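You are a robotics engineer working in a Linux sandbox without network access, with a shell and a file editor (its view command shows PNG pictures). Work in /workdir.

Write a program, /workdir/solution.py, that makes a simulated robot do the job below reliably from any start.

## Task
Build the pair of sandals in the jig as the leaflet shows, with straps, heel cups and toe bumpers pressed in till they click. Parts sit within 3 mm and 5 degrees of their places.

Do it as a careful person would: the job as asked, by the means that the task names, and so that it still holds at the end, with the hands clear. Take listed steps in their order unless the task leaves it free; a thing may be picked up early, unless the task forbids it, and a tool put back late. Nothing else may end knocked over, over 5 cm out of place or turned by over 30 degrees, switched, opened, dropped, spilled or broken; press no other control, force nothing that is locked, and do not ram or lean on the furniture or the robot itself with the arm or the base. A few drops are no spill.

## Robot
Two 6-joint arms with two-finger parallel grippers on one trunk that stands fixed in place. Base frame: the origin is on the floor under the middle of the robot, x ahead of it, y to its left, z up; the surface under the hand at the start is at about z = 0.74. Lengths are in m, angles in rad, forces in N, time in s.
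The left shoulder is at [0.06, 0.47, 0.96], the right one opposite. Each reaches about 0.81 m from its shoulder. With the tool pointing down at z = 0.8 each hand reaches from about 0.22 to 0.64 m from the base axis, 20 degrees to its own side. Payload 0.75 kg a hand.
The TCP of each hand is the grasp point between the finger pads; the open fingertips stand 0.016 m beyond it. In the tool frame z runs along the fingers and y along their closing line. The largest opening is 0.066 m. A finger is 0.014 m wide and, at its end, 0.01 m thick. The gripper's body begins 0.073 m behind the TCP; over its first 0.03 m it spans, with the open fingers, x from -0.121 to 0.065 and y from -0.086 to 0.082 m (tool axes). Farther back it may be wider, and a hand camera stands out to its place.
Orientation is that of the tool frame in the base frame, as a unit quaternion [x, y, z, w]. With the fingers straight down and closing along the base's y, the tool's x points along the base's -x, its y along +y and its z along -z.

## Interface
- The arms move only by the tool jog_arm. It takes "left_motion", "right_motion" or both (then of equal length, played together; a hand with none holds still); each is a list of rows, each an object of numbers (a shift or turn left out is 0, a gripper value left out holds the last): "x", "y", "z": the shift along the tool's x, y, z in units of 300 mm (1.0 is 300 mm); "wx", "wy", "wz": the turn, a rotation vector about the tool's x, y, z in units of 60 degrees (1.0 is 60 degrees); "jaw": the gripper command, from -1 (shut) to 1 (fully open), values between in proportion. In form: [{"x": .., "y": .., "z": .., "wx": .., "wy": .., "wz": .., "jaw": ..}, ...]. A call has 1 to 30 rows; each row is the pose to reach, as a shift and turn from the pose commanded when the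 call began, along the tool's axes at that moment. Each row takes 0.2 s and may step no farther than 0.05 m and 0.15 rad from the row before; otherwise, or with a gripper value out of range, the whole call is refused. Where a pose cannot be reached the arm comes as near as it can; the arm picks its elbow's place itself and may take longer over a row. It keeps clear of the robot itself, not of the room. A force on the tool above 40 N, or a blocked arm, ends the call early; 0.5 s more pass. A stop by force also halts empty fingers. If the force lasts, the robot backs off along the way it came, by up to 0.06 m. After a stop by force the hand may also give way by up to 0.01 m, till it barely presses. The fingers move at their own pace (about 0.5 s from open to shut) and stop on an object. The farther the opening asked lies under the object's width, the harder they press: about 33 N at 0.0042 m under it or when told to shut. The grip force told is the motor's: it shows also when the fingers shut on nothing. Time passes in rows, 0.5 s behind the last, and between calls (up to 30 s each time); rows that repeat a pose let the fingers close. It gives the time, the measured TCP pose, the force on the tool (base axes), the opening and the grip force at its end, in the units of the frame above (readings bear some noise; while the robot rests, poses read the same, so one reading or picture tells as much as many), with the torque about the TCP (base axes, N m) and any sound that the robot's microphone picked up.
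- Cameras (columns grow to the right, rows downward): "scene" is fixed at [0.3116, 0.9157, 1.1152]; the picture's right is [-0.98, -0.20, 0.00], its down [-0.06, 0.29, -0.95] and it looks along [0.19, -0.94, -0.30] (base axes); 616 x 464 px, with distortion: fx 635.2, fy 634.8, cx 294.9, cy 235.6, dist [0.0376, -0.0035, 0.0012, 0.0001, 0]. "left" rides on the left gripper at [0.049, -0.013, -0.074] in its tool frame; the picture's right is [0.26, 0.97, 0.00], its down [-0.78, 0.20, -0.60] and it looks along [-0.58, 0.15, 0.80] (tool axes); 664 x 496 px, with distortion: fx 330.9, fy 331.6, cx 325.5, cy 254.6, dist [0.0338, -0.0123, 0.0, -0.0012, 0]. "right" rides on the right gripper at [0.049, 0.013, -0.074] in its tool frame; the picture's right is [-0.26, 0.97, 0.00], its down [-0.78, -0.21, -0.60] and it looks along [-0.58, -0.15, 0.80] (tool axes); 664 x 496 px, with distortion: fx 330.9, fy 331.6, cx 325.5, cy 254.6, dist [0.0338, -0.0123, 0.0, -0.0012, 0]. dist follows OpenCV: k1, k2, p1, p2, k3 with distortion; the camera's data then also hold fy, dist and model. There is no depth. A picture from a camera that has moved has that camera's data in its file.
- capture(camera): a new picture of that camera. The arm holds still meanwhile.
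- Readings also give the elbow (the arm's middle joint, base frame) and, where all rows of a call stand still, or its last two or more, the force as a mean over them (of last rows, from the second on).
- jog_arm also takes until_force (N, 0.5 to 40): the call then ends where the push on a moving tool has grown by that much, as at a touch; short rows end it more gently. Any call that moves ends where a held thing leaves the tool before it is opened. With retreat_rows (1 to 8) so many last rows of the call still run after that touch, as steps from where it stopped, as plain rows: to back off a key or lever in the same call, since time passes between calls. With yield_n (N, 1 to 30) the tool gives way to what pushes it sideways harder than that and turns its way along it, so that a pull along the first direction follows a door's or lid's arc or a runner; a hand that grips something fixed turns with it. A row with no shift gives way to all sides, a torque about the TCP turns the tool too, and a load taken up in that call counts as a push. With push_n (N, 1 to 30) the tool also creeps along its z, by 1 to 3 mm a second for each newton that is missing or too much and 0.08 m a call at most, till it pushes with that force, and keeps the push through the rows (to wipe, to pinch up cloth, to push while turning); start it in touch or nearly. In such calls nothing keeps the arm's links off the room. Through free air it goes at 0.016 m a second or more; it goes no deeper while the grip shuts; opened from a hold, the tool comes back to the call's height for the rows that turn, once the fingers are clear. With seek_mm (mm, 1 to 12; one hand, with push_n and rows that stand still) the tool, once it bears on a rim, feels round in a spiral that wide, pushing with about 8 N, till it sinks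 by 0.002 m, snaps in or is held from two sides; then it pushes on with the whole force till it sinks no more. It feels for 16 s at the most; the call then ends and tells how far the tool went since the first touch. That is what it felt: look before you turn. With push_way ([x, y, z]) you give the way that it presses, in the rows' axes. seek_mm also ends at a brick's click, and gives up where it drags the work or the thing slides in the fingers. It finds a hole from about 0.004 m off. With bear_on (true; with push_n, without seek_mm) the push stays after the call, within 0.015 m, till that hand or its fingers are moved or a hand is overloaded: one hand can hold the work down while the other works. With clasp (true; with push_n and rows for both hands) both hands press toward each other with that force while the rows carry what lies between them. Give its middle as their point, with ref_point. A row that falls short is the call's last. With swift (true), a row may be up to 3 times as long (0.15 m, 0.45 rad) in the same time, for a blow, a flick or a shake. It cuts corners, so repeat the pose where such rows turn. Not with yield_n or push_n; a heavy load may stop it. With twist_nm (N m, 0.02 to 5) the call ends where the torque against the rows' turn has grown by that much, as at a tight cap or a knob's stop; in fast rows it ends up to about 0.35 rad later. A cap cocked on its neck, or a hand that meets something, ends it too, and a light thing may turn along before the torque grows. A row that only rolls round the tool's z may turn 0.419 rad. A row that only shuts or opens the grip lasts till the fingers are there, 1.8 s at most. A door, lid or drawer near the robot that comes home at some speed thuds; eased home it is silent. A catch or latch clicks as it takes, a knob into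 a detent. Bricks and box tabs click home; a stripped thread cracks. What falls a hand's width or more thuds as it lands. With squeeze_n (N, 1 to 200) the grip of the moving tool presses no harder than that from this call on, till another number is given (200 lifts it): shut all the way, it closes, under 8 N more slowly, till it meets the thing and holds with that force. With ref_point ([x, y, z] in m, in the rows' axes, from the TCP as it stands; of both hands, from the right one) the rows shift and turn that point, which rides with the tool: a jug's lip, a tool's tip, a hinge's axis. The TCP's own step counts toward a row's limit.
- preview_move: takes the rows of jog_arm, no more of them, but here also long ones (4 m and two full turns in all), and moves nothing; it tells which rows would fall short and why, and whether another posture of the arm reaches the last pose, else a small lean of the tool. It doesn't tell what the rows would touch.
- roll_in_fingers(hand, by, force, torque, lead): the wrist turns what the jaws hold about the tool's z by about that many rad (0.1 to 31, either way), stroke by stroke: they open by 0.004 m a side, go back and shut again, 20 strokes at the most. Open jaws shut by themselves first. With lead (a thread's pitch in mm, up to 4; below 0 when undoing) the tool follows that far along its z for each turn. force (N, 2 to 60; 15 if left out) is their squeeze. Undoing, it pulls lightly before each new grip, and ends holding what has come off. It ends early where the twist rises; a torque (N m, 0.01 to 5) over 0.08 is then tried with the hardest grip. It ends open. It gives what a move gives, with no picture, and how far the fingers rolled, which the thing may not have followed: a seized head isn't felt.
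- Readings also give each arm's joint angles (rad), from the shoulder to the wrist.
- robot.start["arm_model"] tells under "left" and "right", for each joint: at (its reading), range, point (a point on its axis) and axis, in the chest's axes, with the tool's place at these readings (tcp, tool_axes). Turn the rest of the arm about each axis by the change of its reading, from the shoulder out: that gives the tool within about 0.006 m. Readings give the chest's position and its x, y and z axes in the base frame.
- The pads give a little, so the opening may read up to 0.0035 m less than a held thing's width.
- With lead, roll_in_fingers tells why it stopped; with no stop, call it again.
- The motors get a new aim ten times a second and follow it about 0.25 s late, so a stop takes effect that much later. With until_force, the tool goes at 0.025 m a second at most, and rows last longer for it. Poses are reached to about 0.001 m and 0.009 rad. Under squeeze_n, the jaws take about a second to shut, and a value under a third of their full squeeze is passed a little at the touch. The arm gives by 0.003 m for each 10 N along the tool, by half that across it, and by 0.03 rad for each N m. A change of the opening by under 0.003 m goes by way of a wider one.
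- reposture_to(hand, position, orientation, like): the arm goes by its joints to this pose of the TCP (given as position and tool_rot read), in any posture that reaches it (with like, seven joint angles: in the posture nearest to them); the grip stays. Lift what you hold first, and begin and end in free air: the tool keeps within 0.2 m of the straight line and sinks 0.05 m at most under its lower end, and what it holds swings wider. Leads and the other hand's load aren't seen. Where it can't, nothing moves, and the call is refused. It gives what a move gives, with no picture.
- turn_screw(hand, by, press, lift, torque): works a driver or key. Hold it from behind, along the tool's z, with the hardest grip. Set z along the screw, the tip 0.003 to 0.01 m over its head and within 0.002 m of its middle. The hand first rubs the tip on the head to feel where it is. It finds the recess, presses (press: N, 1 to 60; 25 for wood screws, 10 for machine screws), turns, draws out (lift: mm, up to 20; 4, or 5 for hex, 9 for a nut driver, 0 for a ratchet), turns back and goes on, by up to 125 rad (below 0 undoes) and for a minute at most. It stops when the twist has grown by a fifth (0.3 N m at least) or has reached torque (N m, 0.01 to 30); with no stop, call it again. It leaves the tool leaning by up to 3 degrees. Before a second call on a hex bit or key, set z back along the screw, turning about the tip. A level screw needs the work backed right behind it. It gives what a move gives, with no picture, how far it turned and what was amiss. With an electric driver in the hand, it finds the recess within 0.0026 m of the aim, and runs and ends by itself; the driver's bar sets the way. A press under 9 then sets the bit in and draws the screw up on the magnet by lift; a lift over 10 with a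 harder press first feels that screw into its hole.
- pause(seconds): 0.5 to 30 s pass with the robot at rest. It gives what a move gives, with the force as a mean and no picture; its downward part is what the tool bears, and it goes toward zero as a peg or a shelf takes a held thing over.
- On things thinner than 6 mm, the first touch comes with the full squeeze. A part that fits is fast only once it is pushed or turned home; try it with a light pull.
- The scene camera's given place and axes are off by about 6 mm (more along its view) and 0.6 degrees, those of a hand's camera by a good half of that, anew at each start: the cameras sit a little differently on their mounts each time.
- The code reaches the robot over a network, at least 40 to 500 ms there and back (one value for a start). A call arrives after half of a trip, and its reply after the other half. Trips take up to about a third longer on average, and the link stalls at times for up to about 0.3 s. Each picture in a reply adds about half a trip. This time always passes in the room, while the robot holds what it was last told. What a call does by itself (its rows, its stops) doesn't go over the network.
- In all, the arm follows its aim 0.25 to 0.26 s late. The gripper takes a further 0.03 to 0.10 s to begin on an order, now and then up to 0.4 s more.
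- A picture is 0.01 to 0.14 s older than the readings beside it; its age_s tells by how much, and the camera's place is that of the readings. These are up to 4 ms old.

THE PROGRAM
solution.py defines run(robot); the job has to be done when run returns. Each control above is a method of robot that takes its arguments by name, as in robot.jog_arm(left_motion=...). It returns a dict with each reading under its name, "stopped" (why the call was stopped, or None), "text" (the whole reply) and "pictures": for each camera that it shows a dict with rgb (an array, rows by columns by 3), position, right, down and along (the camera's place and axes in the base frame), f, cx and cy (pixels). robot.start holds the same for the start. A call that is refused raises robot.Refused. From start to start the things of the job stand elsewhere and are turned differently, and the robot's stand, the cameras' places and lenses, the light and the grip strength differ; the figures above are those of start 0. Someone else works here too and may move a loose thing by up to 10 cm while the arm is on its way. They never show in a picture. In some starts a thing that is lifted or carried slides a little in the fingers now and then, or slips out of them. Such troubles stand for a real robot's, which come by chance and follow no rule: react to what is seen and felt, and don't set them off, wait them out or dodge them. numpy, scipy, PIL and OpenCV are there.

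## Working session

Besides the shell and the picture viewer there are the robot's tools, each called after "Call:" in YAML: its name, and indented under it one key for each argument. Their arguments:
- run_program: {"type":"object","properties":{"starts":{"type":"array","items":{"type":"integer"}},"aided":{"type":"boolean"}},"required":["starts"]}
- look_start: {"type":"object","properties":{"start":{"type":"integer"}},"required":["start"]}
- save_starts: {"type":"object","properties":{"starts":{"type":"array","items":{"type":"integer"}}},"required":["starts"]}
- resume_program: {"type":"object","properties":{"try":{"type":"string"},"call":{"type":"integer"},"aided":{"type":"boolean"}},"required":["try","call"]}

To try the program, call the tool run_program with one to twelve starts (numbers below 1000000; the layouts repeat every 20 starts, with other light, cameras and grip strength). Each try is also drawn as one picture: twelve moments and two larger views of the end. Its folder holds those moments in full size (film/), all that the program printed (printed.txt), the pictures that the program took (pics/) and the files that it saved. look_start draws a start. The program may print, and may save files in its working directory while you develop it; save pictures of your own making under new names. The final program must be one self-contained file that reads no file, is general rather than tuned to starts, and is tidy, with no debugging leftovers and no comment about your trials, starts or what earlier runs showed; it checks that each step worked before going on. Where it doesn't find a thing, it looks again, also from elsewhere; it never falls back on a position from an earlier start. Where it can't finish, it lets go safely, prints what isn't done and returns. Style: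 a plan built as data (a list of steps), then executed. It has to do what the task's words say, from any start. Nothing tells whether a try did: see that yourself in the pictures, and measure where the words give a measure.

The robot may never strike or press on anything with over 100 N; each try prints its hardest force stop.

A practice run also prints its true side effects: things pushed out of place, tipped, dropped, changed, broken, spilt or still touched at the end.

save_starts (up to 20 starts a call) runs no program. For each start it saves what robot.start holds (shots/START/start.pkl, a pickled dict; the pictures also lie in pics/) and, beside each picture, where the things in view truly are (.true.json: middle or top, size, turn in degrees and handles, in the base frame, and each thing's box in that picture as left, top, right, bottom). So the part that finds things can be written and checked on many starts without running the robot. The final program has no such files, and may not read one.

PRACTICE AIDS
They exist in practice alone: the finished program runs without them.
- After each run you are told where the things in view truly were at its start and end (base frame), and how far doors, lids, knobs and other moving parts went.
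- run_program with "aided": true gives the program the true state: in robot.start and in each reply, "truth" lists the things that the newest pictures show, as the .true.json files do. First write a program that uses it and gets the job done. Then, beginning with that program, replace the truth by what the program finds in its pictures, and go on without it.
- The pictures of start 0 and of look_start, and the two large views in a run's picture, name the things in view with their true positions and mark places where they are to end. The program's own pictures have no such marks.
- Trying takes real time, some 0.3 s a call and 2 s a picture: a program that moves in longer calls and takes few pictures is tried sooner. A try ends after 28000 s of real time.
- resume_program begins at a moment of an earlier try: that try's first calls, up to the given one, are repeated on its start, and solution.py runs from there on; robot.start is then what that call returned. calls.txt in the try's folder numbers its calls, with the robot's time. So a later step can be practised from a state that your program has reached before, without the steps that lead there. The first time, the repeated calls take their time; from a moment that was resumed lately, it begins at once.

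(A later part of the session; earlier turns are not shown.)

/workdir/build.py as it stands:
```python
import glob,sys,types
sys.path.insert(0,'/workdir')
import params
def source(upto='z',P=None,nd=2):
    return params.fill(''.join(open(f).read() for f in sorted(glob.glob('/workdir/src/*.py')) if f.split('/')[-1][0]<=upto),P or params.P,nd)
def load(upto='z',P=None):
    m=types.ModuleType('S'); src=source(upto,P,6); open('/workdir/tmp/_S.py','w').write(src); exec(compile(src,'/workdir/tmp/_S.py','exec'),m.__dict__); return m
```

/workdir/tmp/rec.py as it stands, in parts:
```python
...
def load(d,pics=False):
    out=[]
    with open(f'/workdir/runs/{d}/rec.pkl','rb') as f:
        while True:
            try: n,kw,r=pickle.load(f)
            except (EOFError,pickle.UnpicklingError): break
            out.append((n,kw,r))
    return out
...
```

```bash
cd /workdir && cat src/f_world.py src/g_plan.py
```

```text
# ---------------------------------------------------------------- what is known of the bench

Fit = namedtuple("Fit", "view information pull quality count")
BENCH = (0.24, 0.66, -0.62, 0.52)


def spread(shift, turn):
    """A covariance from standard deviations in mm and degrees."""
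    return np.diag(np.r_[np.array(shift) * MM, np.array(turn) * DEG] ** 2)


def lever(arm):
    """Takes a nudge about one point to the same nudge about a point that lies at arm from it."""
    out = np.eye(6)
    out[:3, 3:] = -np.cross(np.eye(3), arm)
    return out


NOTHING = np.zeros((6, 6))
FIT_ERROR = spread([0.12, 0.12, 0.25], [0.12, 0.12, 0.08])
FOUND = spread([8, 8, 0.05], [0.02, 0.02, 8])
LOOSE = spread([1, 1, 0], [0, 0, 1])
HELD = spread([0.15, 0.05, 0.15], [0.15, 0.4, 0.15])
SLID = spread([3.5, 0.4, 3.5], [1.5, 8, 1.5])
SEATED = spread([0.3, 0.3, 0.1], [0.1, 0.1, 0.4])
GOOD = 0.45


def coarse_search(picture, contour, view, covariance, random):
    """The likeliest placing of a contour among those that the covariance allows, by the colours alone."""
    contour = Contour(*(column[::len(contour.pixel) // 110 + 1] for column in contour))
    arms = contour.point @ view[:3, :3].T
    weight = np.linalg.inv(covariance)
    mean, scatter = np.zeros(6), covariance * 1.7
    for _ in range(7):
        deltas = np.vstack([mean, random.multivariate_normal(mean, scatter, 240, method="eigh")])
        turns = Rotation.from_rotvec(deltas[:, 3:]).as_matrix()
        pixels = picture.project(arms @ turns.transpose(0, 2, 1) + (view[:3, 3] + deltas[:, :3])[:, None])
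        width = np.sqrt(np.mean(np.sum((pixels - pixels[0]) * contour.across, 2) ** 2))
        blur = next(b for b in (2, 4, 8, 14) if width < 3 * b or b == 14)
        scores = picture.agreement(contour, pixels, blur) / len(arms) - 0.002 * np.sum(deltas @ weight * deltas, 1)
        best = deltas[np.argsort(-scores)[:20]]
        mean, scatter = best[:10].mean(0), np.cov(best.T) * 1.2 + scatter * 0.1
        if width < 2.5:
            break
    return nudged(view, mean)


def edge_slopes(picture, contour, view):
    """How far each contour point moves along its normal (px) for a nudge of the view."""
    arms = contour.point @ view[:3, :3].T
    along = np.einsum("ni,nij->nj", contour.across, picture.slopes(arms + view[:3, 3]))
    return np.c_[along, np.cross(arms, along)]


def fit_edges(picture, outline, expected, covariance, view):
    """Draws a view onto the picture's edges. outline(view) gives the contour."""
    weight = np.linalg.inv(covariance)
    for reach in (7, 4, 3):
        contour = outline(view)
        if len(contour.pixel) < 10:
            return None
        offsets, clarity = picture.find_edges(contour, reach)
        slopes, start, step = edge_slopes(picture, contour, view), difference(view, expected), np.zeros(6)
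        for scale in (reach / 2, reach / 3, reach / 4):
            misses = offsets - slopes @ step
            weights = clarity / (contour.doubt ** 2 + 0.3) / (1 + (misses / np.hypot(scale, contour.doubt / 2)) ** 2) ** 2
            information = slopes.T @ (slopes * weights[:, None]) / 3
            pull = slopes.T @ (weights * offsets) / 3 + information @ start
            step = np.linalg.solve(information + weight, pull) - start
        view = nudged(expected, start + step)
    hits = np.minimum(2 * clarity, 1) * np.exp(-0.5 * (offsets - slopes @ step) ** 2 / (0.6 + contour.doubt ** 2))
    return Fit(view, information, pull, float(hits.mean()), float(hits.sum()))


def calibrate_mount(hand, pictures):
    """Places the hand's camera by the edges of the open fingers."""
    covariance = spread([3, 3, 4], [0.25] * 3)
    views = []
    for picture in pictures:
        def outline(view):
            points, ways = [], []
            for side in (1, -1):
                front, back, outer, inner = finger_points(hand.gap, side)[:4]
                for a, b, shares in ((outer, front, (0.5, 0.97, 14)), (front, back, (0.25, 0.75, 5)), (back, inner, (0.04, 0.6, 14))):
                    points.append(a + np.linspace(*shares)[:, None] * (b - a))
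                    ways.append(np.tile((a - b) * side * 0.01, (shares[2], 1)))
            points = np.vstack(points)
            pixels = picture.project(apply(view, points))
            across = unit(picture.project(apply(view, points + np.vstack(ways))) - pixels)[:, ::-1] * [1, -1]
            count = len(points)
            return Contour(points, pixels, across, np.full(count, "black", object), np.zeros(count, bool), np.full(count, 0.3))

        expected = inverse(MOUNTS[hand.name])
        picture.unmask()
        start = coarse_search(picture, outline(expected), expected, covariance, np.random.default_rng(0))
        fit = fit_edges(picture, outline, expected, covariance, start)
        views.append((fit.quality, difference(fit.view, expected)))
    best = max(quality for quality, _ in views)
    if best > 0.6:
        hand.mount = inverse(nudged(expected, np.mean([delta for quality, delta in views if quality > 0.9 * best], 0)))
    return best > 0.6


class World:
    """A Kalman filter over the arms' trims and the poses of all things, fed by the hands' pictures."""

    def __init__(self, robot):
        self.robot = robot
        self.hands = {1: Hand(robot, "left"), -1: Hand(robot, "right")}
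        self.jig, self.rack = Body("jig", 0, jig_prisms()), Body("rack", 0, rack_prisms())
        self.parts = {(kind, side): Body(kind, side, part_prisms(kind, side)) for kind in COLOURS for side in (1, -1)}
        self.bodies = [self.jig, self.rack, *self.parts.values()]
        size = 0
        for thing in (*self.hands.values(), *self.bodies):
            length = len(TRIM_DOUBT) if isinstance(thing, Hand) else 6
            thing.slot, size = slice(size, size + length), size + length
        self.covariance = np.zeros((size, size))
        for hand in self.hands.values():
            self.covariance[hand.slot, hand.slot] = np.diag(TRIM_DOUBT ** 2)
        self.random = np.random.default_rng(0)

    def place(self, thing):
        """The pose of a body or of a hand's tool in the base frame."""
        if thing is None:
            return np.eye(4)
        return thing.tool if isinstance(thing, Hand) else self.place(thing.parent) @ thing.pose

    def put(self, body, parent, relative, covariance):
        body.parent, body.pose = parent, relative
        self.covariance[body.slot], self.covariance[:, body.slot] = 0, 0
        self.loosen(body, covariance)

    def hand_over(self, body, parent, covariance):
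        self.put(body, parent, inverse(self.place(parent)) @ self.place(body), covariance)

    def loosen(self, body, covariance):
        self.covariance[body.slot, body.slot] += covariance

    def known(self):
        return [body for body in self.bodies if body.pose is not None]

    def slopes(self, hand, body):
        """How the body's pose in the camera's frame changes with the state."""
        out = np.zeros((6, len(self.covariance)))
        origin, thing = self.place(body)[:3, 3], body
        while isinstance(thing, Body):
            out[:, thing.slot] = lever(origin - self.place(thing)[:3, 3]) @ turned(self.place(thing.parent)[:3, :3])
            thing = thing.parent
        for arm, sign in ((thing, 1), (hand, -1)):
            if arm is not None:
                tool, slopes = arm.true_pose(arm.angles)
                out[:, arm.slot] += sign * lever(origin - tool[:3, 3]) @ slopes
        return turned(hand.camera[:3, :3].T) @ out

    def update(self, slopes, information, pull):
        shared = self.covariance @ slopes.T
        gain = shared @ np.linalg.inv(np.eye(len(pull)) + information @ slopes @ shared)
        change = gain @ pull
        self.covariance -= gain @ information @ shared.T
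        self.covariance = (self.covariance + self.covariance.T) / 2
        for hand in self.hands.values():
            hand.trim += change[hand.slot]
        for body in self.known():
            body.pose = nudged(body.pose, change[body.slot])

    def fit(self, picture, hand, body, extra):
        """Fits a body, allowing for an extra covariance of its pose. None where too little of it is in view."""
        back = inverse(hand.camera)
        views = {other: back @ self.place(other) for other in self.known()}
        expected, slopes = views[body], self.slopes(hand, body)

        def outline(view):
            moved = view @ inverse(expected)
            along = [body] + [other for other in views if body.parent is None or other.parent is body]
            return picture.contour(body, list(views), {**views, **{other: moved @ views[other] for other in along}})

        contour = outline(expected)
        if len(contour.pixel) < 14:
            return None
        usual = slopes @ self.covariance @ slopes.T + FIT_ERROR
        wide = usual + slopes[:, body.slot] @ extra @ slopes[:, body.slot].T
        moves = edge_slopes(picture, contour, expected)
        starts = []
        if np.percentile(np.sum(moves @ usual * moves, 1), 90) < 5 ** 2:
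            starts.append(expected)
        if np.percentile(np.sum(moves @ wide * moves, 1), 90) > 2.5 ** 2:
            starts.append(coarse_search(picture, contour, expected, wide, self.random))
        fits = [fit for fit in (fit_edges(picture, outline, expected, wide, start) for start in starts) if fit]
        return max(fits, key=lambda fit: fit.quality, default=None)

    def accept(self, hand, body, fit, extra):
        """Feeds a fit to the filter; the extra covariance is spent if the body has evidently moved."""
        damping = np.linalg.inv(np.eye(6) + fit.information @ FIT_ERROR)
        information, pull, slopes = damping @ fit.information, damping @ fit.pull, self.slopes(hand, body)

        def evidence(covariance):
            spreading = np.eye(6) + information @ covariance
            return pull @ covariance @ np.linalg.solve(spreading, pull) - np.linalg.slogdet(spreading)[1]

        usual = slopes @ self.covariance @ slopes.T
        if evidence(usual + slopes[:, body.slot] @ extra @ slopes[:, body.slot].T) > evidence(usual) + 8:
            self.loosen(body, extra)
        self.update(slopes, information, pull)

    def track(self, picture, hand, body, extra=NOTHING):
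        fit = self.fit(picture, hand, body, extra)
        body.quality = fit.quality if fit else None
        if fit and fit.quality > GOOD and fit.count > 12:
            self.accept(hand, body, fit, extra)
            picture.seen.add(body)
        return body in picture.seen

    def snap(self, hand):
        shot = self.robot.capture(camera=hand.name)["pictures"][hand.name]
        if hand.gains is None:
            hand.gains = white_balance(shot["rgb"])
        picture = Picture(shot, hand.gains)
        picture.mask_fingers(hand.mount, hand.gap)
        moved = 1 if hand.looked_from is None else norm(difference(hand.tool, hand.looked_from) * [1, 1, 1, 0.2, 0.2, 0.2])
        kept, hand.looked_from = 0.75 * np.exp(-moved / 0.1), hand.tool
        rows = np.arange(len(self.covariance))[hand.slot][WANDER]
        hand.trim[WANDER] *= kept
        self.covariance[rows] *= kept
        self.covariance[:, rows] *= kept
        self.covariance[rows, rows] += (1 - kept ** 2) * TRIM_DOUBT[WANDER] ** 2
        return picture

    def look(self, hand, subject=None, extra=FOUND, distance=0.2):
        """Takes a picture and fits the things near the tool; the subject may be off by an extra covariance."""
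        picture = self.snap(hand)
        tip = hand.tool[:3, 3]
        for body in self.known():
            place = self.place(body)
            near = norm(np.clip(apply(inverse(place), tip), *body.box) - apply(inverse(place), tip)) < distance
            if body.parent is None and body.side:
                self.loosen(body, LOOSE)
            if near and body is not subject and not isinstance(body.parent, Hand):
                self.track(picture, hand, body)
        if subject is not None and subject.pose is not None:
            self.track(picture, hand, subject, extra)
        if hand.load is not None:
            self.loosen(hand.load, HELD)
            self.track(picture, hand, hand.load, SLID)
        return picture

    def occupied(self, points, but=()):
        """Which points lie inside a known thing."""
        out = np.zeros(points.shape[:-1], bool)
        for body in self.known():
            if body not in but:
                out |= body.holds(apply(inverse(self.place(body)), points))
        return out

    def candidates(self, picture, hand, body, area, turns):
        """Poses on the bench at which the body's top view matches the colours best."""
        cell, prism = np.clip(body.radius / 30, 2 * MM, 4 * MM), body.prisms[0]
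        xs, ys = np.meshgrid(np.arange(*area[:2], cell), np.arange(*area[2:], cell))
        points = np.dstack([xs, ys, np.full(xs.shape, TABLE + 0.8 * prism.high * MM)])
        free = ~self.occupied(points, [other for other in self.known() if other not in picture.seen])
        points = apply(inverse(hand.camera), points)
        pixels = picture.project(points)
        like = np.float32(sample(picture.likeness(prism.colour) * picture.clear, pixels) * (points[..., 2] > 0.03) * free)
        offsets = np.arange(-int(body.radius / cell) - 5, int(body.radius / cell) + 6) * cell
        spots = np.dstack([*np.meshgrid(offsets, offsets), np.full((len(offsets),) * 2, prism.high * MM / 2)])
        found = []
        for turn in turns:
            inside = np.float32(prism.depth(spots @ rz(turn) / MM) > 0)
            ring = cv2.dilate(inside, np.ones((7, 7))) - inside
            scores = cv2.filter2D(like, -1, inside / inside.sum() - 0.8 * ring / ring.sum(), borderType=cv2.BORDER_CONSTANT)
            for _ in range(2):
                at = np.unravel_index(np.argmax(scores), scores.shape)
                found.append((scores[at], xs[at], ys[at], turn))
                scores[np.hypot(xs - xs[at], ys - ys[at]) < 0.03] = 0
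        chosen = []
        for score, x, y, turn in sorted(found, reverse=True):
            new = all(np.hypot(x - c[0, 3], y - c[1, 3]) > 0.015 or np.cos(turn - yaw_of(c)) < 0 for c in chosen)
            if new and score > max(0.1, 0.6 * max(found)[0]):
                chosen.append(pose([x, y, TABLE], rz(turn)))
        return chosen[:4]

    def search(self, picture, hand, body, area):
        """Seeks a thing anywhere in an area (x from, x to, y from, y to) of the picture."""
        half, step = {"jig": (30, 10), "heel cushion": (0, 1), "shank": (90, 15), "ball cushion": (90, 20)}.get(body.kind, (180, 12))
        twin, doubt = self.parts.get((body.kind, -body.side)), FOUND * (25 if body is self.jig else 1)
        trials = []
        for guess in self.candidates(picture, hand, body, area, np.arange(-half, half + 1, step) * DEG):
            if twin is None or twin.pose is None or norm(self.place(twin)[:3, 3] - guess[:3, 3]) > 0.025:
                self.put(body, None, guess, doubt)
                fit = self.fit(picture, hand, body, NOTHING)
                if fit and fit.quality > 0.7 and fit.count > (100 if body.radius > 0.05 else 20):
                    trials.append((fit.quality, fit, guess))
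        if not trials:
            body.pose = None
            return False
        _, fit, guess = max(trials, key=lambda trial: trial[0])
        self.put(body, None, guess, doubt)
        self.accept(hand, body, fit, NOTHING)
        body.quality = fit.quality
        picture.seen.add(body)
        return True


# ---------------------------------------------------------------- choosing a grasp

Hold = namedtuple("Hold", "contact width heading cost")
Grasp = namedtuple("Grasp", "cost hand symmetry tool width")
PAD = np.array([3.0, 0, 12]) * MM
GRIPPER_BLOCKS = [((-0.03, 0.035), 0.088, (-0.073, -0.103)), ((0.04, 0.065), 0.028, (-0.073, -0.095)),
                  ((-0.121, -0.05), 0.04, (-0.085, -0.13))]


def cup_hold(skew):
    """Across the cup's wings; a hand that comes at it askew has to pass the farther wing."""
    angle = skew * DEG
    beyond = 11 * abs(np.sin(angle))
    contact = (7.5 + beyond * np.cos(angle), beyond * np.sin(angle), min(22 + 0.3 * abs(skew), 27))
    return Hold(contact, 40.5 * np.cos(angle) + 6, skew, 3 * abs(skew))


HOLDS = {"outsole": [Hold((-26, 0, 7.5), 54, 0, 0)],
         "footbed": [Hold((-26, 0, 7.5), 54, 0, 0)],
         "shank": [Hold((0, 0, 12), 10, 0, 0), Hold((0, 0, 12), 48, 90, 25), Hold((0, 0, 12), 48, -90, 25)],
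         "heel cushion": [Hold((0, 0, 14), 22, 0, 0)],
         "ball cushion": [Hold((0, 0, 14), 22, 0, 0), Hold((0, 0, 14), 32, 90, 25), Hold((0, 0, 14), 32, -90, 25)],
         "heel cup": [cup_hold(skew) for skew in (0, 6, -6, 12, -12, 15, 18, 21, 24, 27, 30)],
         "toe bumper": [Hold((-5.5, 0, 10), 44, skew, 3 * abs(skew)) for skew in (0, 6, -6, 12, -12)],
         "instep strap": [Hold((0, 0, 14), 48, 0, 0)],
         "middle strap": [Hold((0, 0, 10), 60, 0, 0)],
         "toe strap": [Hold((0, 0, 9), 60, 0, 0)]}


def symmetries(part):
    """The turns that leave a part looking the same."""
    step = 15 if part.kind == "heel cushion" else 180 if part.kind in INSERTS or part.kind in ARCHES else 360
    return [pose(axes=rz(turn * DEG)) for turn in range(0, 360, step)]


def hand_points(opening):
    """Points on the fingers and on the front of the gripper's body, in the tool frame."""
    grid = np.meshgrid(np.linspace(0, 0.065, 17), np.linspace(0, 1, 6), np.linspace(0, 1, 4), (1, -1))
    back, across, out, side = (values.ravel() for values in grid)
    fingers = np.c_[-0.003 - 0.36 * back + across * (0.012 + 0.55 * back),
                    side * (opening / 2 + out * (0.005 + 0.42 * back)), 0.016 - back]
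    blocks = [np.stack(np.meshgrid(np.linspace(*xs, 6), np.arange(-y, y + MM, 0.008), zs), -1).reshape(-1, 3)
              for xs, y, zs in GRIPPER_BLOCKS]
    return np.vstack([fingers, *blocks])


class Relief:
    """A map of how high the known things stand over the bench."""
    CORNER, SIZE = np.array([0.15, -0.75]), (1400, 750)

    def __init__(self, world, but=()):
        patches = []
        for body in world.known():
            if body not in but and not isinstance(body.parent, Hand):
                for rims in body.rims:
                    rims = apply(world.place(body), rims)
                    cells = np.int32(np.rint((rims[..., :2] - self.CORNER) / MM))
                    level = abs(cells[0] - cells[1]).max() < 3
                    patches.append((rims[..., 2].max(), cells[1] if level else cv2.convexHull(np.vstack(cells))))
        behind_rack = self.CORNER[0] + np.arange(self.SIZE[1]) * MM - world.place(world.rack)[0, 3] - 0.045
        leaflet = TABLE + 1.5 * np.maximum(behind_rack, 0)
        self.maps = {0: np.tile(np.float32(leaflet), (self.SIZE[0], 1))}
        for top, outline in sorted(patches, key=lambda patch: patch[0]):
            cv2.fillPoly(self.maps[0], [outline], top)

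    def under(self, points, margin=0):
        """The greatest height within a margin (mm) of each point."""
        if margin not in self.maps:
            self.maps[margin] = cv2.dilate(self.maps[0], np.ones((2 * margin + 1,) * 2))
        cells = np.clip(np.rint((points[..., :2] - self.CORNER) / MM).astype(int), 0, np.array(self.SIZE[::-1]) - 1)
        return self.maps[margin][cells[..., 1], cells[..., 0]]

    def room(self, points, margin=0):
        return float(np.min(points[..., 2] - self.under(points, margin)))

    def crowding(self, points):
        """A cost that grows as the points come near to things."""
        return sum(cost * (self.room(points, margin) < 0) for margin, cost in ((0, 150), (2, 30), (4, 5)))


def plan_grasp(world, hand, part, goal):
    """The most upright hold that the arm reaches both where the part is and where it goes, with room for the hand."""
    relief, best = Relief(world, [part]), Grasp(np.inf, hand, None, None, None)
    ends = [(world.place(part) @ symmetry, symmetry) for symmetry in symmetries(part)]
    for hold in HOLDS[part.kind]:
        points = hand_points(min(OPEN, (hold.width + 14) * MM))
        for tilt in range(10, 65, 3):
            tool = pose(np.array(hold.contact) * MM, attitude(hold.heading * DEG, tilt * DEG)) @ pose(-PAD)
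            cost = tilt + hold.cost
            if cost < best.cost:
                cost += 3000 * hand.strain(goal @ tool, 0.06 if part.kind in SOCKETS else 0.03)
                cost += relief.crowding(apply(goal @ tool, points))
            for start, symmetry in ends:
                at = start @ tool
                total = cost + 25 * (1 - np.cos(np.arctan2(-at[0, 1], at[1, 1]) + 0.3 * hand.side))
                if total < best.cost:
                    total += relief.crowding(apply(at, points))
                if total < best.cost:
                    total += 3000 * hand.strain(at, 0.012)
                if total < best.cost:
                    best = Grasp(total, hand, symmetry, tool, hold.width * MM)
    return best
```

```bash
cd /workdir && cat src/h_job.py; cat tmp/exp3.py; cat mkexp.py
```

```text
# ---------------------------------------------------------------- the job

Step = namedtuple("Step", "kind side")
PLAN = [Step("outsole", 1), Step("outsole", -1),
        Step("shank", -1), Step("shank", 1),
        Step("heel cushion", 1), Step("ball cushion", 1), Step("heel cushion", -1), Step("ball cushion", -1),
        Step("footbed", -1), Step("footbed", 1),
        Step("heel cup", 1), Step("heel cup", -1), Step("toe bumper", -1), Step("toe bumper", 1),
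        Step("toe strap", 1), Step("middle strap", 1), Step("instep strap", 1),
        Step("toe strap", -1), Step("middle strap", -1), Step("instep strap", -1)]

ENTRY = {"outsole": 7, "footbed": 13, **dict.fromkeys(INSERTS, 7), **dict.fromkeys(SOCKETS, PEG)}
PUSHES = (5, 9, 13, 18, 24, 30)


class Builder:
    def __init__(self, robot):
        self.world = World(robot)
        self.hands = self.world.hands

    def note(self, *words):
        pass

    # ------------------------------------------------------------ looking round

    def lookout(self, hand, x, y, z=1.0):
        return pose([x, hand.side * y - 0.05, z], attitude(0, 0))

    def area(self, side):
        return BENCH[:2] + ((-0.05, BENCH[3]) if side > 0 else (BENCH[2], -0.05))

    def survey(self):
        world = self.world
        for hand in self.hands.values():
            hand.start_from(self.lookout(hand, 0.33, 0.19))
        for hand in self.hands.values():
            picture = world.snap(hand)
            if not calibrate_mount(hand, [picture]):
                raise Trouble("fingers not seen")
            picture.mask_fingers(hand.mount, hand.gap)
            if world.jig.pose is None:
                if not world.search(picture, hand, world.jig, BENCH):
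                    raise Trouble("jig not seen")
                world.put(world.rack, None, world.jig.pose @ pose([0.18, 0, 0]), spread([15, 15, 0.05], [0.02, 0.02, 2]))
                for (kind, side), part in world.parts.items():
                    if kind in SOCKETS:
                        world.put(part, world.rack, rack_place(kind, side), SEATED)
            else:
                world.track(picture, hand, world.jig)
            for body in [world.rack] + [p for p in world.known() if p.parent is world.rack and p.side == hand.side]:
                world.track(picture, hand, body)
            loose = [p for (kind, side), p in world.parts.items() if side == hand.side and kind not in SOCKETS]
            for x, y in ((0.36, 0.36), (0.42, 0.36), (0.30, 0.30)):
                for part in loose:
                    if part.pose is None:
                        world.search(picture, hand, part, self.area(hand.side))
                if all(part.pose is not None for part in loose) and x != 0.36:
                    break
                hand.move(self.lookout(hand, x, y))
                picture = world.look(hand, distance=0.6)
            self.note("survey", hand.name, [(str(p), p.quality and round(p.quality, 2), p.pose is not None and np.round(p.pose[:2, 3], 4)) for p in loose])

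    def locate(self, part):
        """Seeks a part that is not where it was."""
        world, hand = self.world, self.hands[part.side]
        part.pose = None
        self.park(self.hands[-hand.side])
        for x, y in ((0.36, 0.33), (0.42, 0.40), (0.30, 0.25), (0.42, 0.22)):
            self.travel(hand, self.lookout(hand, x, y, 0.97))
            picture = world.look(hand, distance=0.6)
            if world.search(picture, hand, part, self.area(part.side)):
                self.note("located", str(part), part.quality, part.pose[:2, 3])
                return
        raise Trouble(f"the {part} is nowhere to be seen")

    # ------------------------------------------------------------ moving about

    def travel(self, hand, target):
        """Goes up, over everything on the way, and down to the target or as near above it as is safe."""
        relief, tool, points = Relief(self.world), hand.tool, hand_points(hand.opening)
        if hand.load is not None:
            points = np.vstack([points, apply(hand.load.pose, hand.load.points[::3])])
        way = [nudged(tool, difference(target, tool) * share) for share in np.linspace(0, 1, 25)]
        height = max(at[2, 3] - relief.room(apply(at, points), 15) for at in way) + 0.012
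        if tool[2, 3] < height - 0.004:
            hand.move(shifted(tool, UP * (height - tool[2, 3])))
        hand.move(shifted(target, UP * max(0, height - target[2, 3])))

    def park(self, hand):
        if hand.side * (hand.tool[1, 3] + 0.05) < 0.25:
            self.travel(hand, pose([0.38, hand.side * 0.3 - 0.05, 0.92], attitude(0, 10 * DEG)))

    def reach(self, hand, target, tolerance):
        for _ in range(3):
            hand.move(target, GENTLE)
            miss = difference(hand.tool, target)
            self.note("reach", np.round(miss[:3] / MM, 1), np.round(miss[3:] / DEG, 1))
            if norm(miss[:3]) < tolerance:
                break
        return norm(miss[:3])

    # ------------------------------------------------------------ picking

    def base_of(self, part):
        """What a part is fitted into."""
        if part.kind == "outsole":
            return self.world.jig
        return self.world.parts["footbed" if part.kind in SOCKETS else "outsole", part.side]

    def goal(self, part):
        return self.world.place(self.base_of(part)) @ seat(part.kind, part.side)

    def choose_grasp(self, part):
        grasp = plan_grasp(self.world, self.hands[part.side], part, self.goal(part))
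        if grasp.cost > 70:
            grasp = min(grasp, plan_grasp(self.world, self.hands[-part.side], part, self.goal(part)), key=lambda g: g.cost)
        part.pose = part.pose @ grasp.symmetry
        self.note("grasp", str(part), grasp.hand.name, round(grasp.cost), "tilt", round(np.arccos(-grasp.tool[2, 2]) / DEG),
                  "skew", round(np.arctan2(-grasp.tool[0, 1], grasp.tool[1, 1]) / DEG))
        return grasp

    def pick(self, part):
        world = self.world
        for _ in range(4):
            grasp = self.choose_grasp(part)
            hand, expected = grasp.hand, world.place(part)
            self.park(self.hands[-hand.side])
            hand.opening = min(OPEN, grasp.width + 0.014)
            rise = UP * (apply(expected, part.points)[:, 2].max() + 0.03 - (expected @ grasp.tool)[2, 3])
            self.travel(hand, shifted(expected @ grasp.tool, rise))
            if norm(difference(hand.tool, shifted(expected @ grasp.tool, rise))[:3]) > 0.008:
                hand.move(shifted(expected @ grasp.tool, rise))
            world.look(hand, part, FOUND if part.parent is None else SEATED)
            moved = difference(world.place(part), expected)
            self.note("seen", part.quality, np.round(moved / np.repeat([MM, DEG], 3), 1))
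            if (part.quality or 0) < 0.6:
                self.locate(part)
            elif norm(moved[:2]) < 0.012 and abs(moved[5]) < 10 * DEG:
                break
        else:
            raise Trouble(f"the {part} does not stay in view")
        target = world.place(part) @ grasp.tool
        if norm(difference(hand.tool, target)[:2]) > 0.003:
            hand.move(shifted(target, rise - UP * 0.008))
        if self.reach(hand, target, 1.5 * MM) > 5 * MM:
            self.note("far off")
        hand.set_fingers(0)
        self.note("gap", hand.gap, grasp.width)
        if not -0.006 < hand.gap - grasp.width < 0.004:
            raise Trouble(f"the fingers did not close on the {part}")
        if part.parent is None:
            middle = inverse(hand.tool) @ world.place(part)
            part.pose = shifted(part.pose, -hand.tool[:3, 1] * apply(middle, apply(grasp.tool, PAD))[1])
        world.look(hand, part, spread([2, 2, 0], [0, 0, 4]) if part.parent is None else SEATED)
        sunk = ENTRY[part.kind] * (part.parent is not None)
        world.hand_over(part, hand, HELD * 4)
        hand.load = part
        self.note("held", part.quality, np.round(difference(inverse(part.pose), grasp.tool) / np.repeat([MM, DEG], 3), 1))
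        if sunk:
            hand.move(shifted(hand.tool, UP * (sunk + 8) * MM), SLOW)
        return grasp

    # ------------------------------------------------------------ fitting

    def miss(self, part):
        """How far the part is from its seat: mm and degrees."""
        return difference(self.world.place(part), self.goal(part)) / np.repeat([MM, DEG], 3)

    def tool_for(self, part, height, aside=(0, 0)):
        return shifted(self.goal(part), np.r_[aside, height] * MM) @ inverse(part.pose)

    def check_hold(self, hand, grasp):
        if hand.gap < grasp.width - 0.008:
            raise Trouble(f"the {hand.load} slipped from the fingers")

    def line_up(self, hand, grasp, height, aside):
        """Hovers with the part over its seat until the camera shows it true."""
        part = hand.load

        def error():
            miss = self.miss(part)
            return norm(miss[:2] - aside) + abs(miss[5]) * DEG * np.abs(part.box[:, :2]).max() / MM

        for _ in range(4):
            for attempt in range(5):
                hand.approach(self.tool_for(part, height, aside))
                self.check_hold(hand, grasp)
                self.note("  try", np.round(self.miss(part), 1))
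                if error() < 0.7 + 0.2 * attempt:
                    break
            picture = self.world.look(hand)
            self.note("hover", np.round(self.miss(part), 1), part.quality, len(picture.seen))
            if error() < 1.2:
                break

    def sink(self, hand, height, push, aside=(0, 0)):
        hand.move(self.tool_for(hand.load, height, aside), SLOW, push)
        self.note("sink", height, push, np.round(self.miss(hand.load), 1), hand.sounds)
        return self.miss(hand.load)[2]

    def fit_in(self, grasp):
        world, hand = self.world, grasp.hand
        part, entry = hand.load, ENTRY[hand.load.kind]
        hover = entry + (5 if part.radius > 0.05 else 4)
        self.travel(hand, self.tool_for(part, hover + 6))
        self.check_hold(hand, grasp)
        world.look(hand)
        for aside in ((0, 0), (0, 0), (1.2, 0), (-1.2, 0), (0, 1.2), (0, -1.2)):
            self.line_up(hand, grasp, hover, aside)
            if self.sink(hand, entry - 4.5, 1.5, aside) < entry - 3:
                break
            world.look(hand)
            self.note("blocked", np.round(self.miss(part), 1))
            if self.miss(part)[2] < entry - 3:
                break
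        hand.sounds.clear()
        for push in PUSHES if part.kind in SOCKETS else (4, 8):
            if self.sink(hand, 0, push) < 1 and part.kind not in SOCKETS or "snap" in hand.sounds:
                break
        self.let_go(hand, grasp.width + 0.014)
        world.put(part, self.base_of(part), inverse(world.place(self.base_of(part))) @ self.released, spread([1, 1, 2], [1.5, 1.5, 1]))
        world.look(hand, part, spread([2, 2, 3], [2, 2, 2]))
        self.note("placed", str(part), np.round(self.miss(part), 1), part.quality, hand.sounds)

    def let_go(self, hand, opening):
        part = hand.load
        self.released = self.world.place(part)
        hand.set_fingers(opening)
        self.note("opened", hand.sounds)
        hand.load = None
        self.world.put(part, None, self.released, FOUND)
        hand.move(shifted(hand.tool, UP * (apply(self.released, part.points)[:, 2].max() + 0.028 - hand.tool[2, 3])))

    def do(self, step):
        part = self.world.parts[step.kind, step.side]
        for _ in range(3):
            try:
                if part.pose is None:
                    self.locate(part)
                return self.fit_in(self.pick(part))
            except Trouble as trouble:
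                self.note("TROUBLE", trouble)
                for hand in self.hands.values():
                    if hand.load is not None or hand.opening == 0:
                        hand.load, part.pose = None, None
                        hand.set_fingers(OPEN)
                        hand.move(shifted(hand.tool, UP * 0.05))


def run(robot):
    builder = Builder(robot)
    builder.survey()
    for step in PLAN:
        builder.do(step)
    for hand in builder.hands.values():
        builder.park(hand)


def press(b, part, pushes=(5, 10, 16)):
    world = b.world
    hand = b.hands[part.side]
    b.park(b.hands[-hand.side])
    x = WALLS[part.kind][0][-1][0] * MM if part.kind in WALLS else 0
    for tilt in range(10, 60, 3):
        tool = pose([x, 0, part.box[1, 2]], attitude(0, tilt * DEG)) @ pose([-0.007, 0, -0.016])
        if hand.strain(b.goal(part) @ tool, 0.06) == 0:
            break
    hand.opening = 0
    b.travel(hand, shifted(b.goal(part) @ tool, UP * 0.02))
    hand.move(shifted(b.goal(part) @ tool, UP * 0.015))
    pic = world.look(hand)
    hand.approach(shifted(world.place(part) @ tool, UP * 0.005))
    b.note("press", str(part), tilt, part.quality, np.round(b.miss(part), 1), np.round(difference(hand.tool, world.place(part) @ tool)[:3] / MM, 1))
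    hand.sounds.clear()
    for push in pushes:
        hand.move(b.goal(part) @ tool, SLOW, push)
        b.note("  pushed", push, np.round(difference(hand.tool, b.goal(part) @ tool)[:3] / MM, 1), hand.sounds, world.robot.last[hand.name + "_contact_force"])
    hand.move(shifted(b.goal(part) @ tool, UP * 0.02), GENTLE)
    world.look(hand, part, spread([1, 1, 2], [1, 1, 1]))
    b.note("  after", np.round(b.miss(part), 1), hand.sounds)


def run(robot):
    b = Builder(robot)
    _restore(b, STATE)
    for side in (-1, 1):
        for kind in SOCKETS:
            press(b, b.world.parts[kind, side])
    if SCATTER:
        hand = b.hands[1]
        rnd = np.random.default_rng(1)
        target = pose([0.50, 0.02, 0.83], attitude(0, 22 * DEG))
        b.travel(hand, target)
        for pace, back in ((Pace(0.003, 1.5, 0.03), 0.004), (Pace(0.0015, 0.4, 0.016), 0.004), (Pace(0.0015, 0.4, 0.016), 0.008), (Pace(0.001, 0.2, 0.008), 0.004), (Pace(0.002, 0.1, 0.004), 0.004)):
            errs = []
            for k in range(10):
                t = shifted(target, rnd.normal(size=3) * MM)
                hand.approach(t, pace, back)
                errs.append(difference(hand.tool, t) / MM)
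            b.note(pace, back, "mean", np.round(np.mean(errs, 0), 1), "sd", np.round(np.std(errs, 0), 1), np.round(np.array(errs)[:, 2]))


STATE, SCATTER = "/workdir/runs/011_start0/state_493.pkl", True
import build,sys
src='import os\nfor _k in("OMP_NUM_THREADS","OPENBLAS_NUM_THREADS"): os.environ[_k]="1"\n'+build.source()+open(sys.argv[1]).read()+open('/workdir/dev.py').read()
open('/workdir/solution.py','w').write(src); compile(src,'solution.py','exec')
```

```bash
cd /workdir; ls runs; ls runs/011_start0 | head -40; cat tmp/rec.py tmp/pics.py
```

```text
002_start0
003_start0
004_start0
005_start1
005_start2
006_start1
006_start2
007_start0
007_start1
007_start2
008_start1
009_start1
010_start0
010_start1
010_start2
010_start3
011_start0
011_start1
011_start2
011_start3
012_start0
calls.txt
film
film.png
log.txt
pics
printed.txt
rec.pkl
solution.py
state_130.pkl
state_148.pkl
state_164.pkl
state_185.pkl
state_202.pkl
state_220.pkl
state_238.pkl
state_255.pkl
state_275.pkl
state_28.pkl
state_292.pkl
state_316.pkl
state_354.pkl
state_378.pkl
state_413.pkl
state_433.pkl
state_453.pkl
state_473.pkl
state_493.pkl
state_66.pkl
state_8.pkl
import pickle,cv2,numpy as np
def load(d,pics=False):
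    out=[]
    with open(f'/workdir/runs/{d}/rec.pkl','rb') as f:
        while True:
            try: n,kw,r=pickle.load(f)
            except (EOFError,pickle.UnpicklingError): break
            out.append((n,kw,r))
    return out
def shot(r,c=None):
    c=c or list(r['pictures'])[0]
    p=r['pictures'][c]; return dict(p,rgb=cv2.imdecode(p['rgb'],1))
import sys; sys.path[:0]=['/workdir/tmp']
import rec,cv2,numpy as np
# usage: pics.py out.png cols scale run:call run:call ...
ims=[]; cache={}
for a in sys.argv[4:]:
    d,c=a.split(':')
    if d not in cache: cache[d]=rec.load(d)
    im=rec.shot(cache[d][int(c)][2])['rgb'][...,::-1].copy(); s=float(sys.argv[3])
    im=cv2.resize(im,(int(664*s),int(496*s)),interpolation=cv2.INTER_AREA); cv2.putText(im,a,(4,14),0,.45,(0,255,255),1); ims.append(im)
n=int(sys.argv[2]); ims+=[ims[0]*0]*(-len(ims)%n)
cv2.imwrite(sys.argv[1],np.vstack([np.hstack(ims[i:i+n]) for i in range(0,len(ims),n)]))
```

View /workdir/start0/pics/000_scene.png

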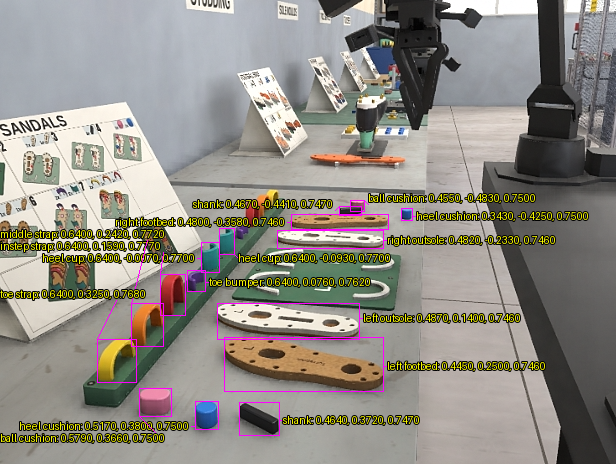

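```bash
cd /workdir && for s in 0 1 3; do echo "--- start $s"; grep -n -B9 -A3 "pop" runs/011_start$s/log.txt | cut -c1-170 | head -60; done
```

```text
--- start 0
222-[299] held 0.87 [ 0.   0.3  0.  -0.   0.1  0.2]
223-[304]   try [-0.1  1.1 22.1  0.2 -0.  -0.1]
224-[305]   try [-1.1  1.5 18.4 -0.3  0.1 -0.1]
225-[306]   try [ 0.7 -1.5 23.8 -0.1 -0.   0.2]
226-[307]   try [ 1.  -0.3 22.1  0.2 -0.  -0.2]
227-[308] hover [ 1.6 -0.3 22.7  0.3 -0.1 -0.2] 0.82 6
228-[309]   try [-0.8 -1.7 19.5 -0.3  0.3  0. ]
229-[310]   try [-0.  -0.3 21.8  0.1  0.   0. ]
230-[311] hover [-0.1 -1.  21.1  0.1  0.3  0.1] 0.85 6
231:   !! [312] None pop  [0.1, 0.0, 0.4] [0.3, 0.5, 1.5]
232:[312] sink 13.03 1.5 [-0.6 -2.5  9.2 -0.5  0.4 -0. ] ['snap', 'pop']
233-   !! [313] None snap  [0.4, -0.6, -0.8] [-0.8, -1.6, 7.1]
234-[313] sink 0 5 [-0.6 -1.4 -0.4 -0.3  0.1  0.1] ['snap']
235-[314] opened ['snap']
--
284-[375] sink 0 5 [-0.3 -0.2  0.2  0.4 -0.1 -0.1] ['snap']
285-[376] opened ['snap']
286-[378] placed left toe strap [ 0.3  0.1  0.9 -0.   1.8 -0.4] 0.79 ['snap']
287-[378] grasp left middle strap left 16 tilt 10 skew 0
288-[381] seen 0.82 [-0.1  0.1  0.   0.  -0.  -0. ]
289-[382] reach [ 0.1  0.4 -0.9] [-0.1 -0.1  0.1]
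290-[383] gap 0.0593 0.06
291-[384] held 0.7 [-0.9  0.1 -2.6  0.2  0.2  0.1]
292-[389]   try [-0.7  2.1  9.1  0.6  0.6 -0.1]
293:   !! [390] None pop  [-4.9, 7.3, 0.8] [1.2, 0.1, 0.7]
294-[390]   try [-1.4  1.7 28.6  0.2  0.5 -0.1]
295-[391]   try [-1.8  1.  14.8  0.4  0.1  0.1]
296-[392]   try [-0.7 -3.5 25.4 -0.3 -0.2  0.1]
--
304-[400]   try [ 0.6  1.6 21.6  0.4  0.2  0.2]
305-[401]   try [-1.8 -0.2 20.3  0.3 -0.1  0. ]
306-[402]   try [-0.4  2.2 18.5  0.3  0.3  0.1]
307-[403] hover [-0.9  1.6 18.6  0.2  0.4  0.1] 0.73 6
308-[404]   try [ 0.1 -1.2 24.9 -0.5 -0.3 -0.1]
309-[405]   try [ 2.2 -2.1 23.6 -0.2 -0.4 -0. ]
310-[406]   try [-0.8  0.6 18.1  0.2  0.2  0.2]
311-[407]   try [ 0.1  0.8 21.4  0.1  0.2 -0.1]
312-[408] hover [ 0.5  1.7 21.2  0.2  0.2  0. ] 0.72 8
313:[409] sink 13.03 1.5 [-1.4  1.   5.4  0.4  0.2 -0.1] ['snap', 'pop']
314-   !! [410] None snap  [-3.8, 4.2, 7.6] [-0.3, 0.3, -0.8]
315-[410] sink 0 5 [-0.1  0.6  0.4  0.1  0.1  0. ] ['snap']
316-[411] opened ['snap']
--- start 1
298-[386] gap 0.0468 0.048
299-[387] held 0.77 [-0.1 -0.2  0.5  0.1  0.1  0. ]
300-[392]   try [-0.3  0.6 25.9 -0.   0.   0. ]
301-[393]   try [-0.3  0.2 23.4 -0.3  0.   0.2]
302-[394] hover [-1.   0.2 23.1 -0.2  0.   0.1] 0.78 8
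303-[395] sink 13.03 1.5 [-0.2  0.4 12.2  0.1  0.1 -0.1] ['snap']
304-   !! [396] None snap  [1.1, -2.1, 6.9] [0.4, 1.1, -0.7]
305-[396] sink 0 5 [ 0.3 -1.   0.9 -0.2 -0.  -0.1] ['snap']
306-[397] opened ['snap']
307:   !! [398] None pop  [0.4, 0.1, -3.0] [-0.1, 0.3, 0.0]
308:[399] placed left instep strap [ 0.4 -0.1  1.1 -0.1 -0.1  0.1] 0.77 ['snap', 'pop']
309-[399] grasp right toe strap right 55 tilt 19 skew 0
310-[403] seen 0.8 [-0.  0.  0. -0.  0.  0.]
311-[404] reach [-0.7 -0.5 -0.3] [-0.1 -0.   0.2]
--- start 3
352-[476] held 0.78 [-1.2 -0.2 -0.3  0.  -0.3 -0.1]
353-[481]   try [-0.2  1.3 22.9  0.2 -0.1  0.1]
354-[482]   try [-0.3  2.3 21.5  0.1 -0.3  0. ]
355-[483]   try [ 0.3  0.3 22.2 -0.2 -0.1 -0.2]
356-[484] hover [ 0.3  0.3 22.5 -0.2 -0.1 -0.2] 0.77 12
357-[485] sink 13.03 1.5 [ 0.3 -0.5 13.8 -0.1 -0.1 -0.2] ['snap']
358-   !! [486] None snap  [-0.1, -0.8, -0.4] [2.0, 1.6, 5.8]
359-[486] sink 0 5 [ 0.   0.3  0.9  0.1 -0.1  0.1] ['snap']
360-[487] opened ['snap']
361:   !! [488] None pop  [0.3, -0.3, 0.0] [-0.1, 0.8, -2.1]
362:[489] placed right instep strap [ 0.2 -0.1  2.9  0.2 -0.1  0.1] 0.77 ['snap', 'pop']
```

```bash
cd /workdir/tmp && export OMP_NUM_THREADS=1 && cat > a1.py <<'E'
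import rec,sys,numpy as np
np.set_printoptions(suppress=True,precision=4,linewidth=200)
for d,h,a,b in (('011_start1','left',394,399),('011_start3','right',484,489)):
    R=rec.load(d)
    for i in range(a,b+1):
        n,kw,r=R[i]
        if n=='capture': print(i,'capture'); continue
        m=kw[h+'_motion']
        print(i,round(r['time'],1),r[h+'_position'],r[h+'_finger_gap'],r[h+'_contact_force'],r.get('heard'),len(m),'rows')
        if i==b-1:
            for row in m: print('     ',np.array([row[k] for k in 'xyz'])*300,np.array([row[k] for k in ('wx','wy','wz')])*60,row['jaw'])
            print(r['text'][:900])
E
python a1.py; python pics.py m1.png 2 0.8 011_start1:394 011_start1:399 011_start3:484 011_start3:489
```

```text
394 capture
395 610.8 [0.4497, 0.0243, 0.8068] 0.0468 [-3.8, 5.2, 0.6] None 3 rows
396 612.4 [0.4509, 0.025, 0.795] 0.0468 [1.1, -2.1, 6.9] snap 4 rows
397 614.0 [0.4495, 0.0288, 0.7858] 0.0618 [-0.9, 1.0, 1.2] None 3 rows
398 615.7 [0.4484, 0.0285, 0.8429] 0.0618 [0.4, 0.1, -3.0] pop 5 rows
      [-10.4633  -2.7695 -22.9934] [ 0.8642 -0.5444  0.0523] 0.8787878787878787
      [-20.9266  -5.539  -45.9867] [ 1.7284 -1.0889  0.1046] 0.8787878787878787
      [-26.798   -4.8359 -63.8922] [ 1.8066 -1.0557  0.206 ] 0.8787878787878787
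      [-29.1436  -4.5511 -71.0537] [ 1.8377 -1.0422  0.2465] 0.8787878787878787
      [-30.0814  -4.4365 -73.9182] [ 1.8501 -1.0368  0.2626] 0.8787878787878787
time: 615.7
left_position: [0.4484, 0.0285, 0.8429]
left_tool_rot: [-0.005, 0.986, 0.017, 0.166]
left_contact_force: [0.4, 0.1, -3.0]
left_torque: [-0.03, -0.05, 0.03]
left_finger_gap: 0.0618
left_finger_force: 0.0
left_joint angles: [0.948, 0.848, 0.0, 1.0, -0.318, 1.14, 1.068]
left_elbow: [0.2151, 0.2559, 1.1116]
right_position: [0.3739, -0.35, 0.9213]
right_tool_rot: [-0.027, 0.995, 0.006, 0.095]
right_contact_force: [-0.1, 0.3, 0.0]
right_torque: [0.02, 0.01, 0.04]
right_finger_gap: 0.058
right_finger_force: 0.0
right_joint angles: [0.4, -0.075, 0.0, 2.152, -0.073, 0.883, 0.386]
right_elbow: [0.0932, -0.4554, 1.2641]
left joints allow a turn about the tool's z of: [4.014, -1.92]
chest position: [-0.0003, -0.0004, 0.9598]
chest axes: [[1.0, 0.0, 0.0], [0.0, 1.0, 0.0], [0.0, 0.0, 1.0]]
heard: pop
399 capture
484 capture
485 706.2 [0.4495, -0.12, 0.8072] 0.047 [-0.7, 0.4, 0.8] None 3 rows
486 707.7 [0.4492, -0.1188, 0.7942] 0.047 [2.0, 1.6, 5.8] snap 4 rows
487 709.9 [0.4483, -0.1266, 0.7866] 0.0623 [0.5, 1.0, 1.2] None 3 rows
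488 711.4 [0.4522, -0.1306, 0.8432] 0.0621 [-0.1, 0.8, -2.1] pop 4 rows
      [-12.7783   1.4469 -43.0908] [-1.0816 -1.1273 -0.2255] 0.8787878787878787
      [-14.9713   1.2143 -61.7693] [-1.1415 -1.1027 -0.3099] 0.8787878787878787
      [-15.8465   1.1199 -69.241 ] [-1.1653 -1.0926 -0.3432] 0.8787878787878787
      [-16.1962   1.0819 -72.2298] [-1.1748 -1.0884 -0.3564] 0.8787878787878787
time: 711.4
left_position: [0.3752, 0.2538, 0.9213]
left_tool_rot: [-0.005, 0.997, 0.003, 0.076]
left_contact_force: [0.3, -0.3, 0.0]
left_torque: [0.01, 0.03, 0.02]
left_finger_gap: 0.0617
left_finger_force: 0.0
left_joint angles: [0.653, 0.103, 0.0, 1.929, -0.117, 0.995, 0.719]
left_elbow: [0.1291, 0.4143, 1.2544]
right_position: [0.4522, -0.1306, 0.8432]
right_tool_rot: [0.014, 0.998, -0.005, 0.063]
right_contact_force: [-0.1, 0.8, -2.1]
right_torque: [0.01, -0.06, -0.01]
right_finger_gap: 0.0621
right_finger_force: 0.1
right_joint angles: [0.75, 0.642, 0.0, 1.347, -0.105, 1.07, 0.822]
right_elbow: [0.2246, -0.3137, 1.1646]
right joints allow a turn about the tool's z of: [2.094, -3.84]
chest position: [0.0003, 0.0006, 0.9608]
chest axes: [[1.0, 0.0, 0.0], [0.0, 1.0, 0.0], [0.0, 0.0, 1.0]]
heard: pop
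489 capture
```

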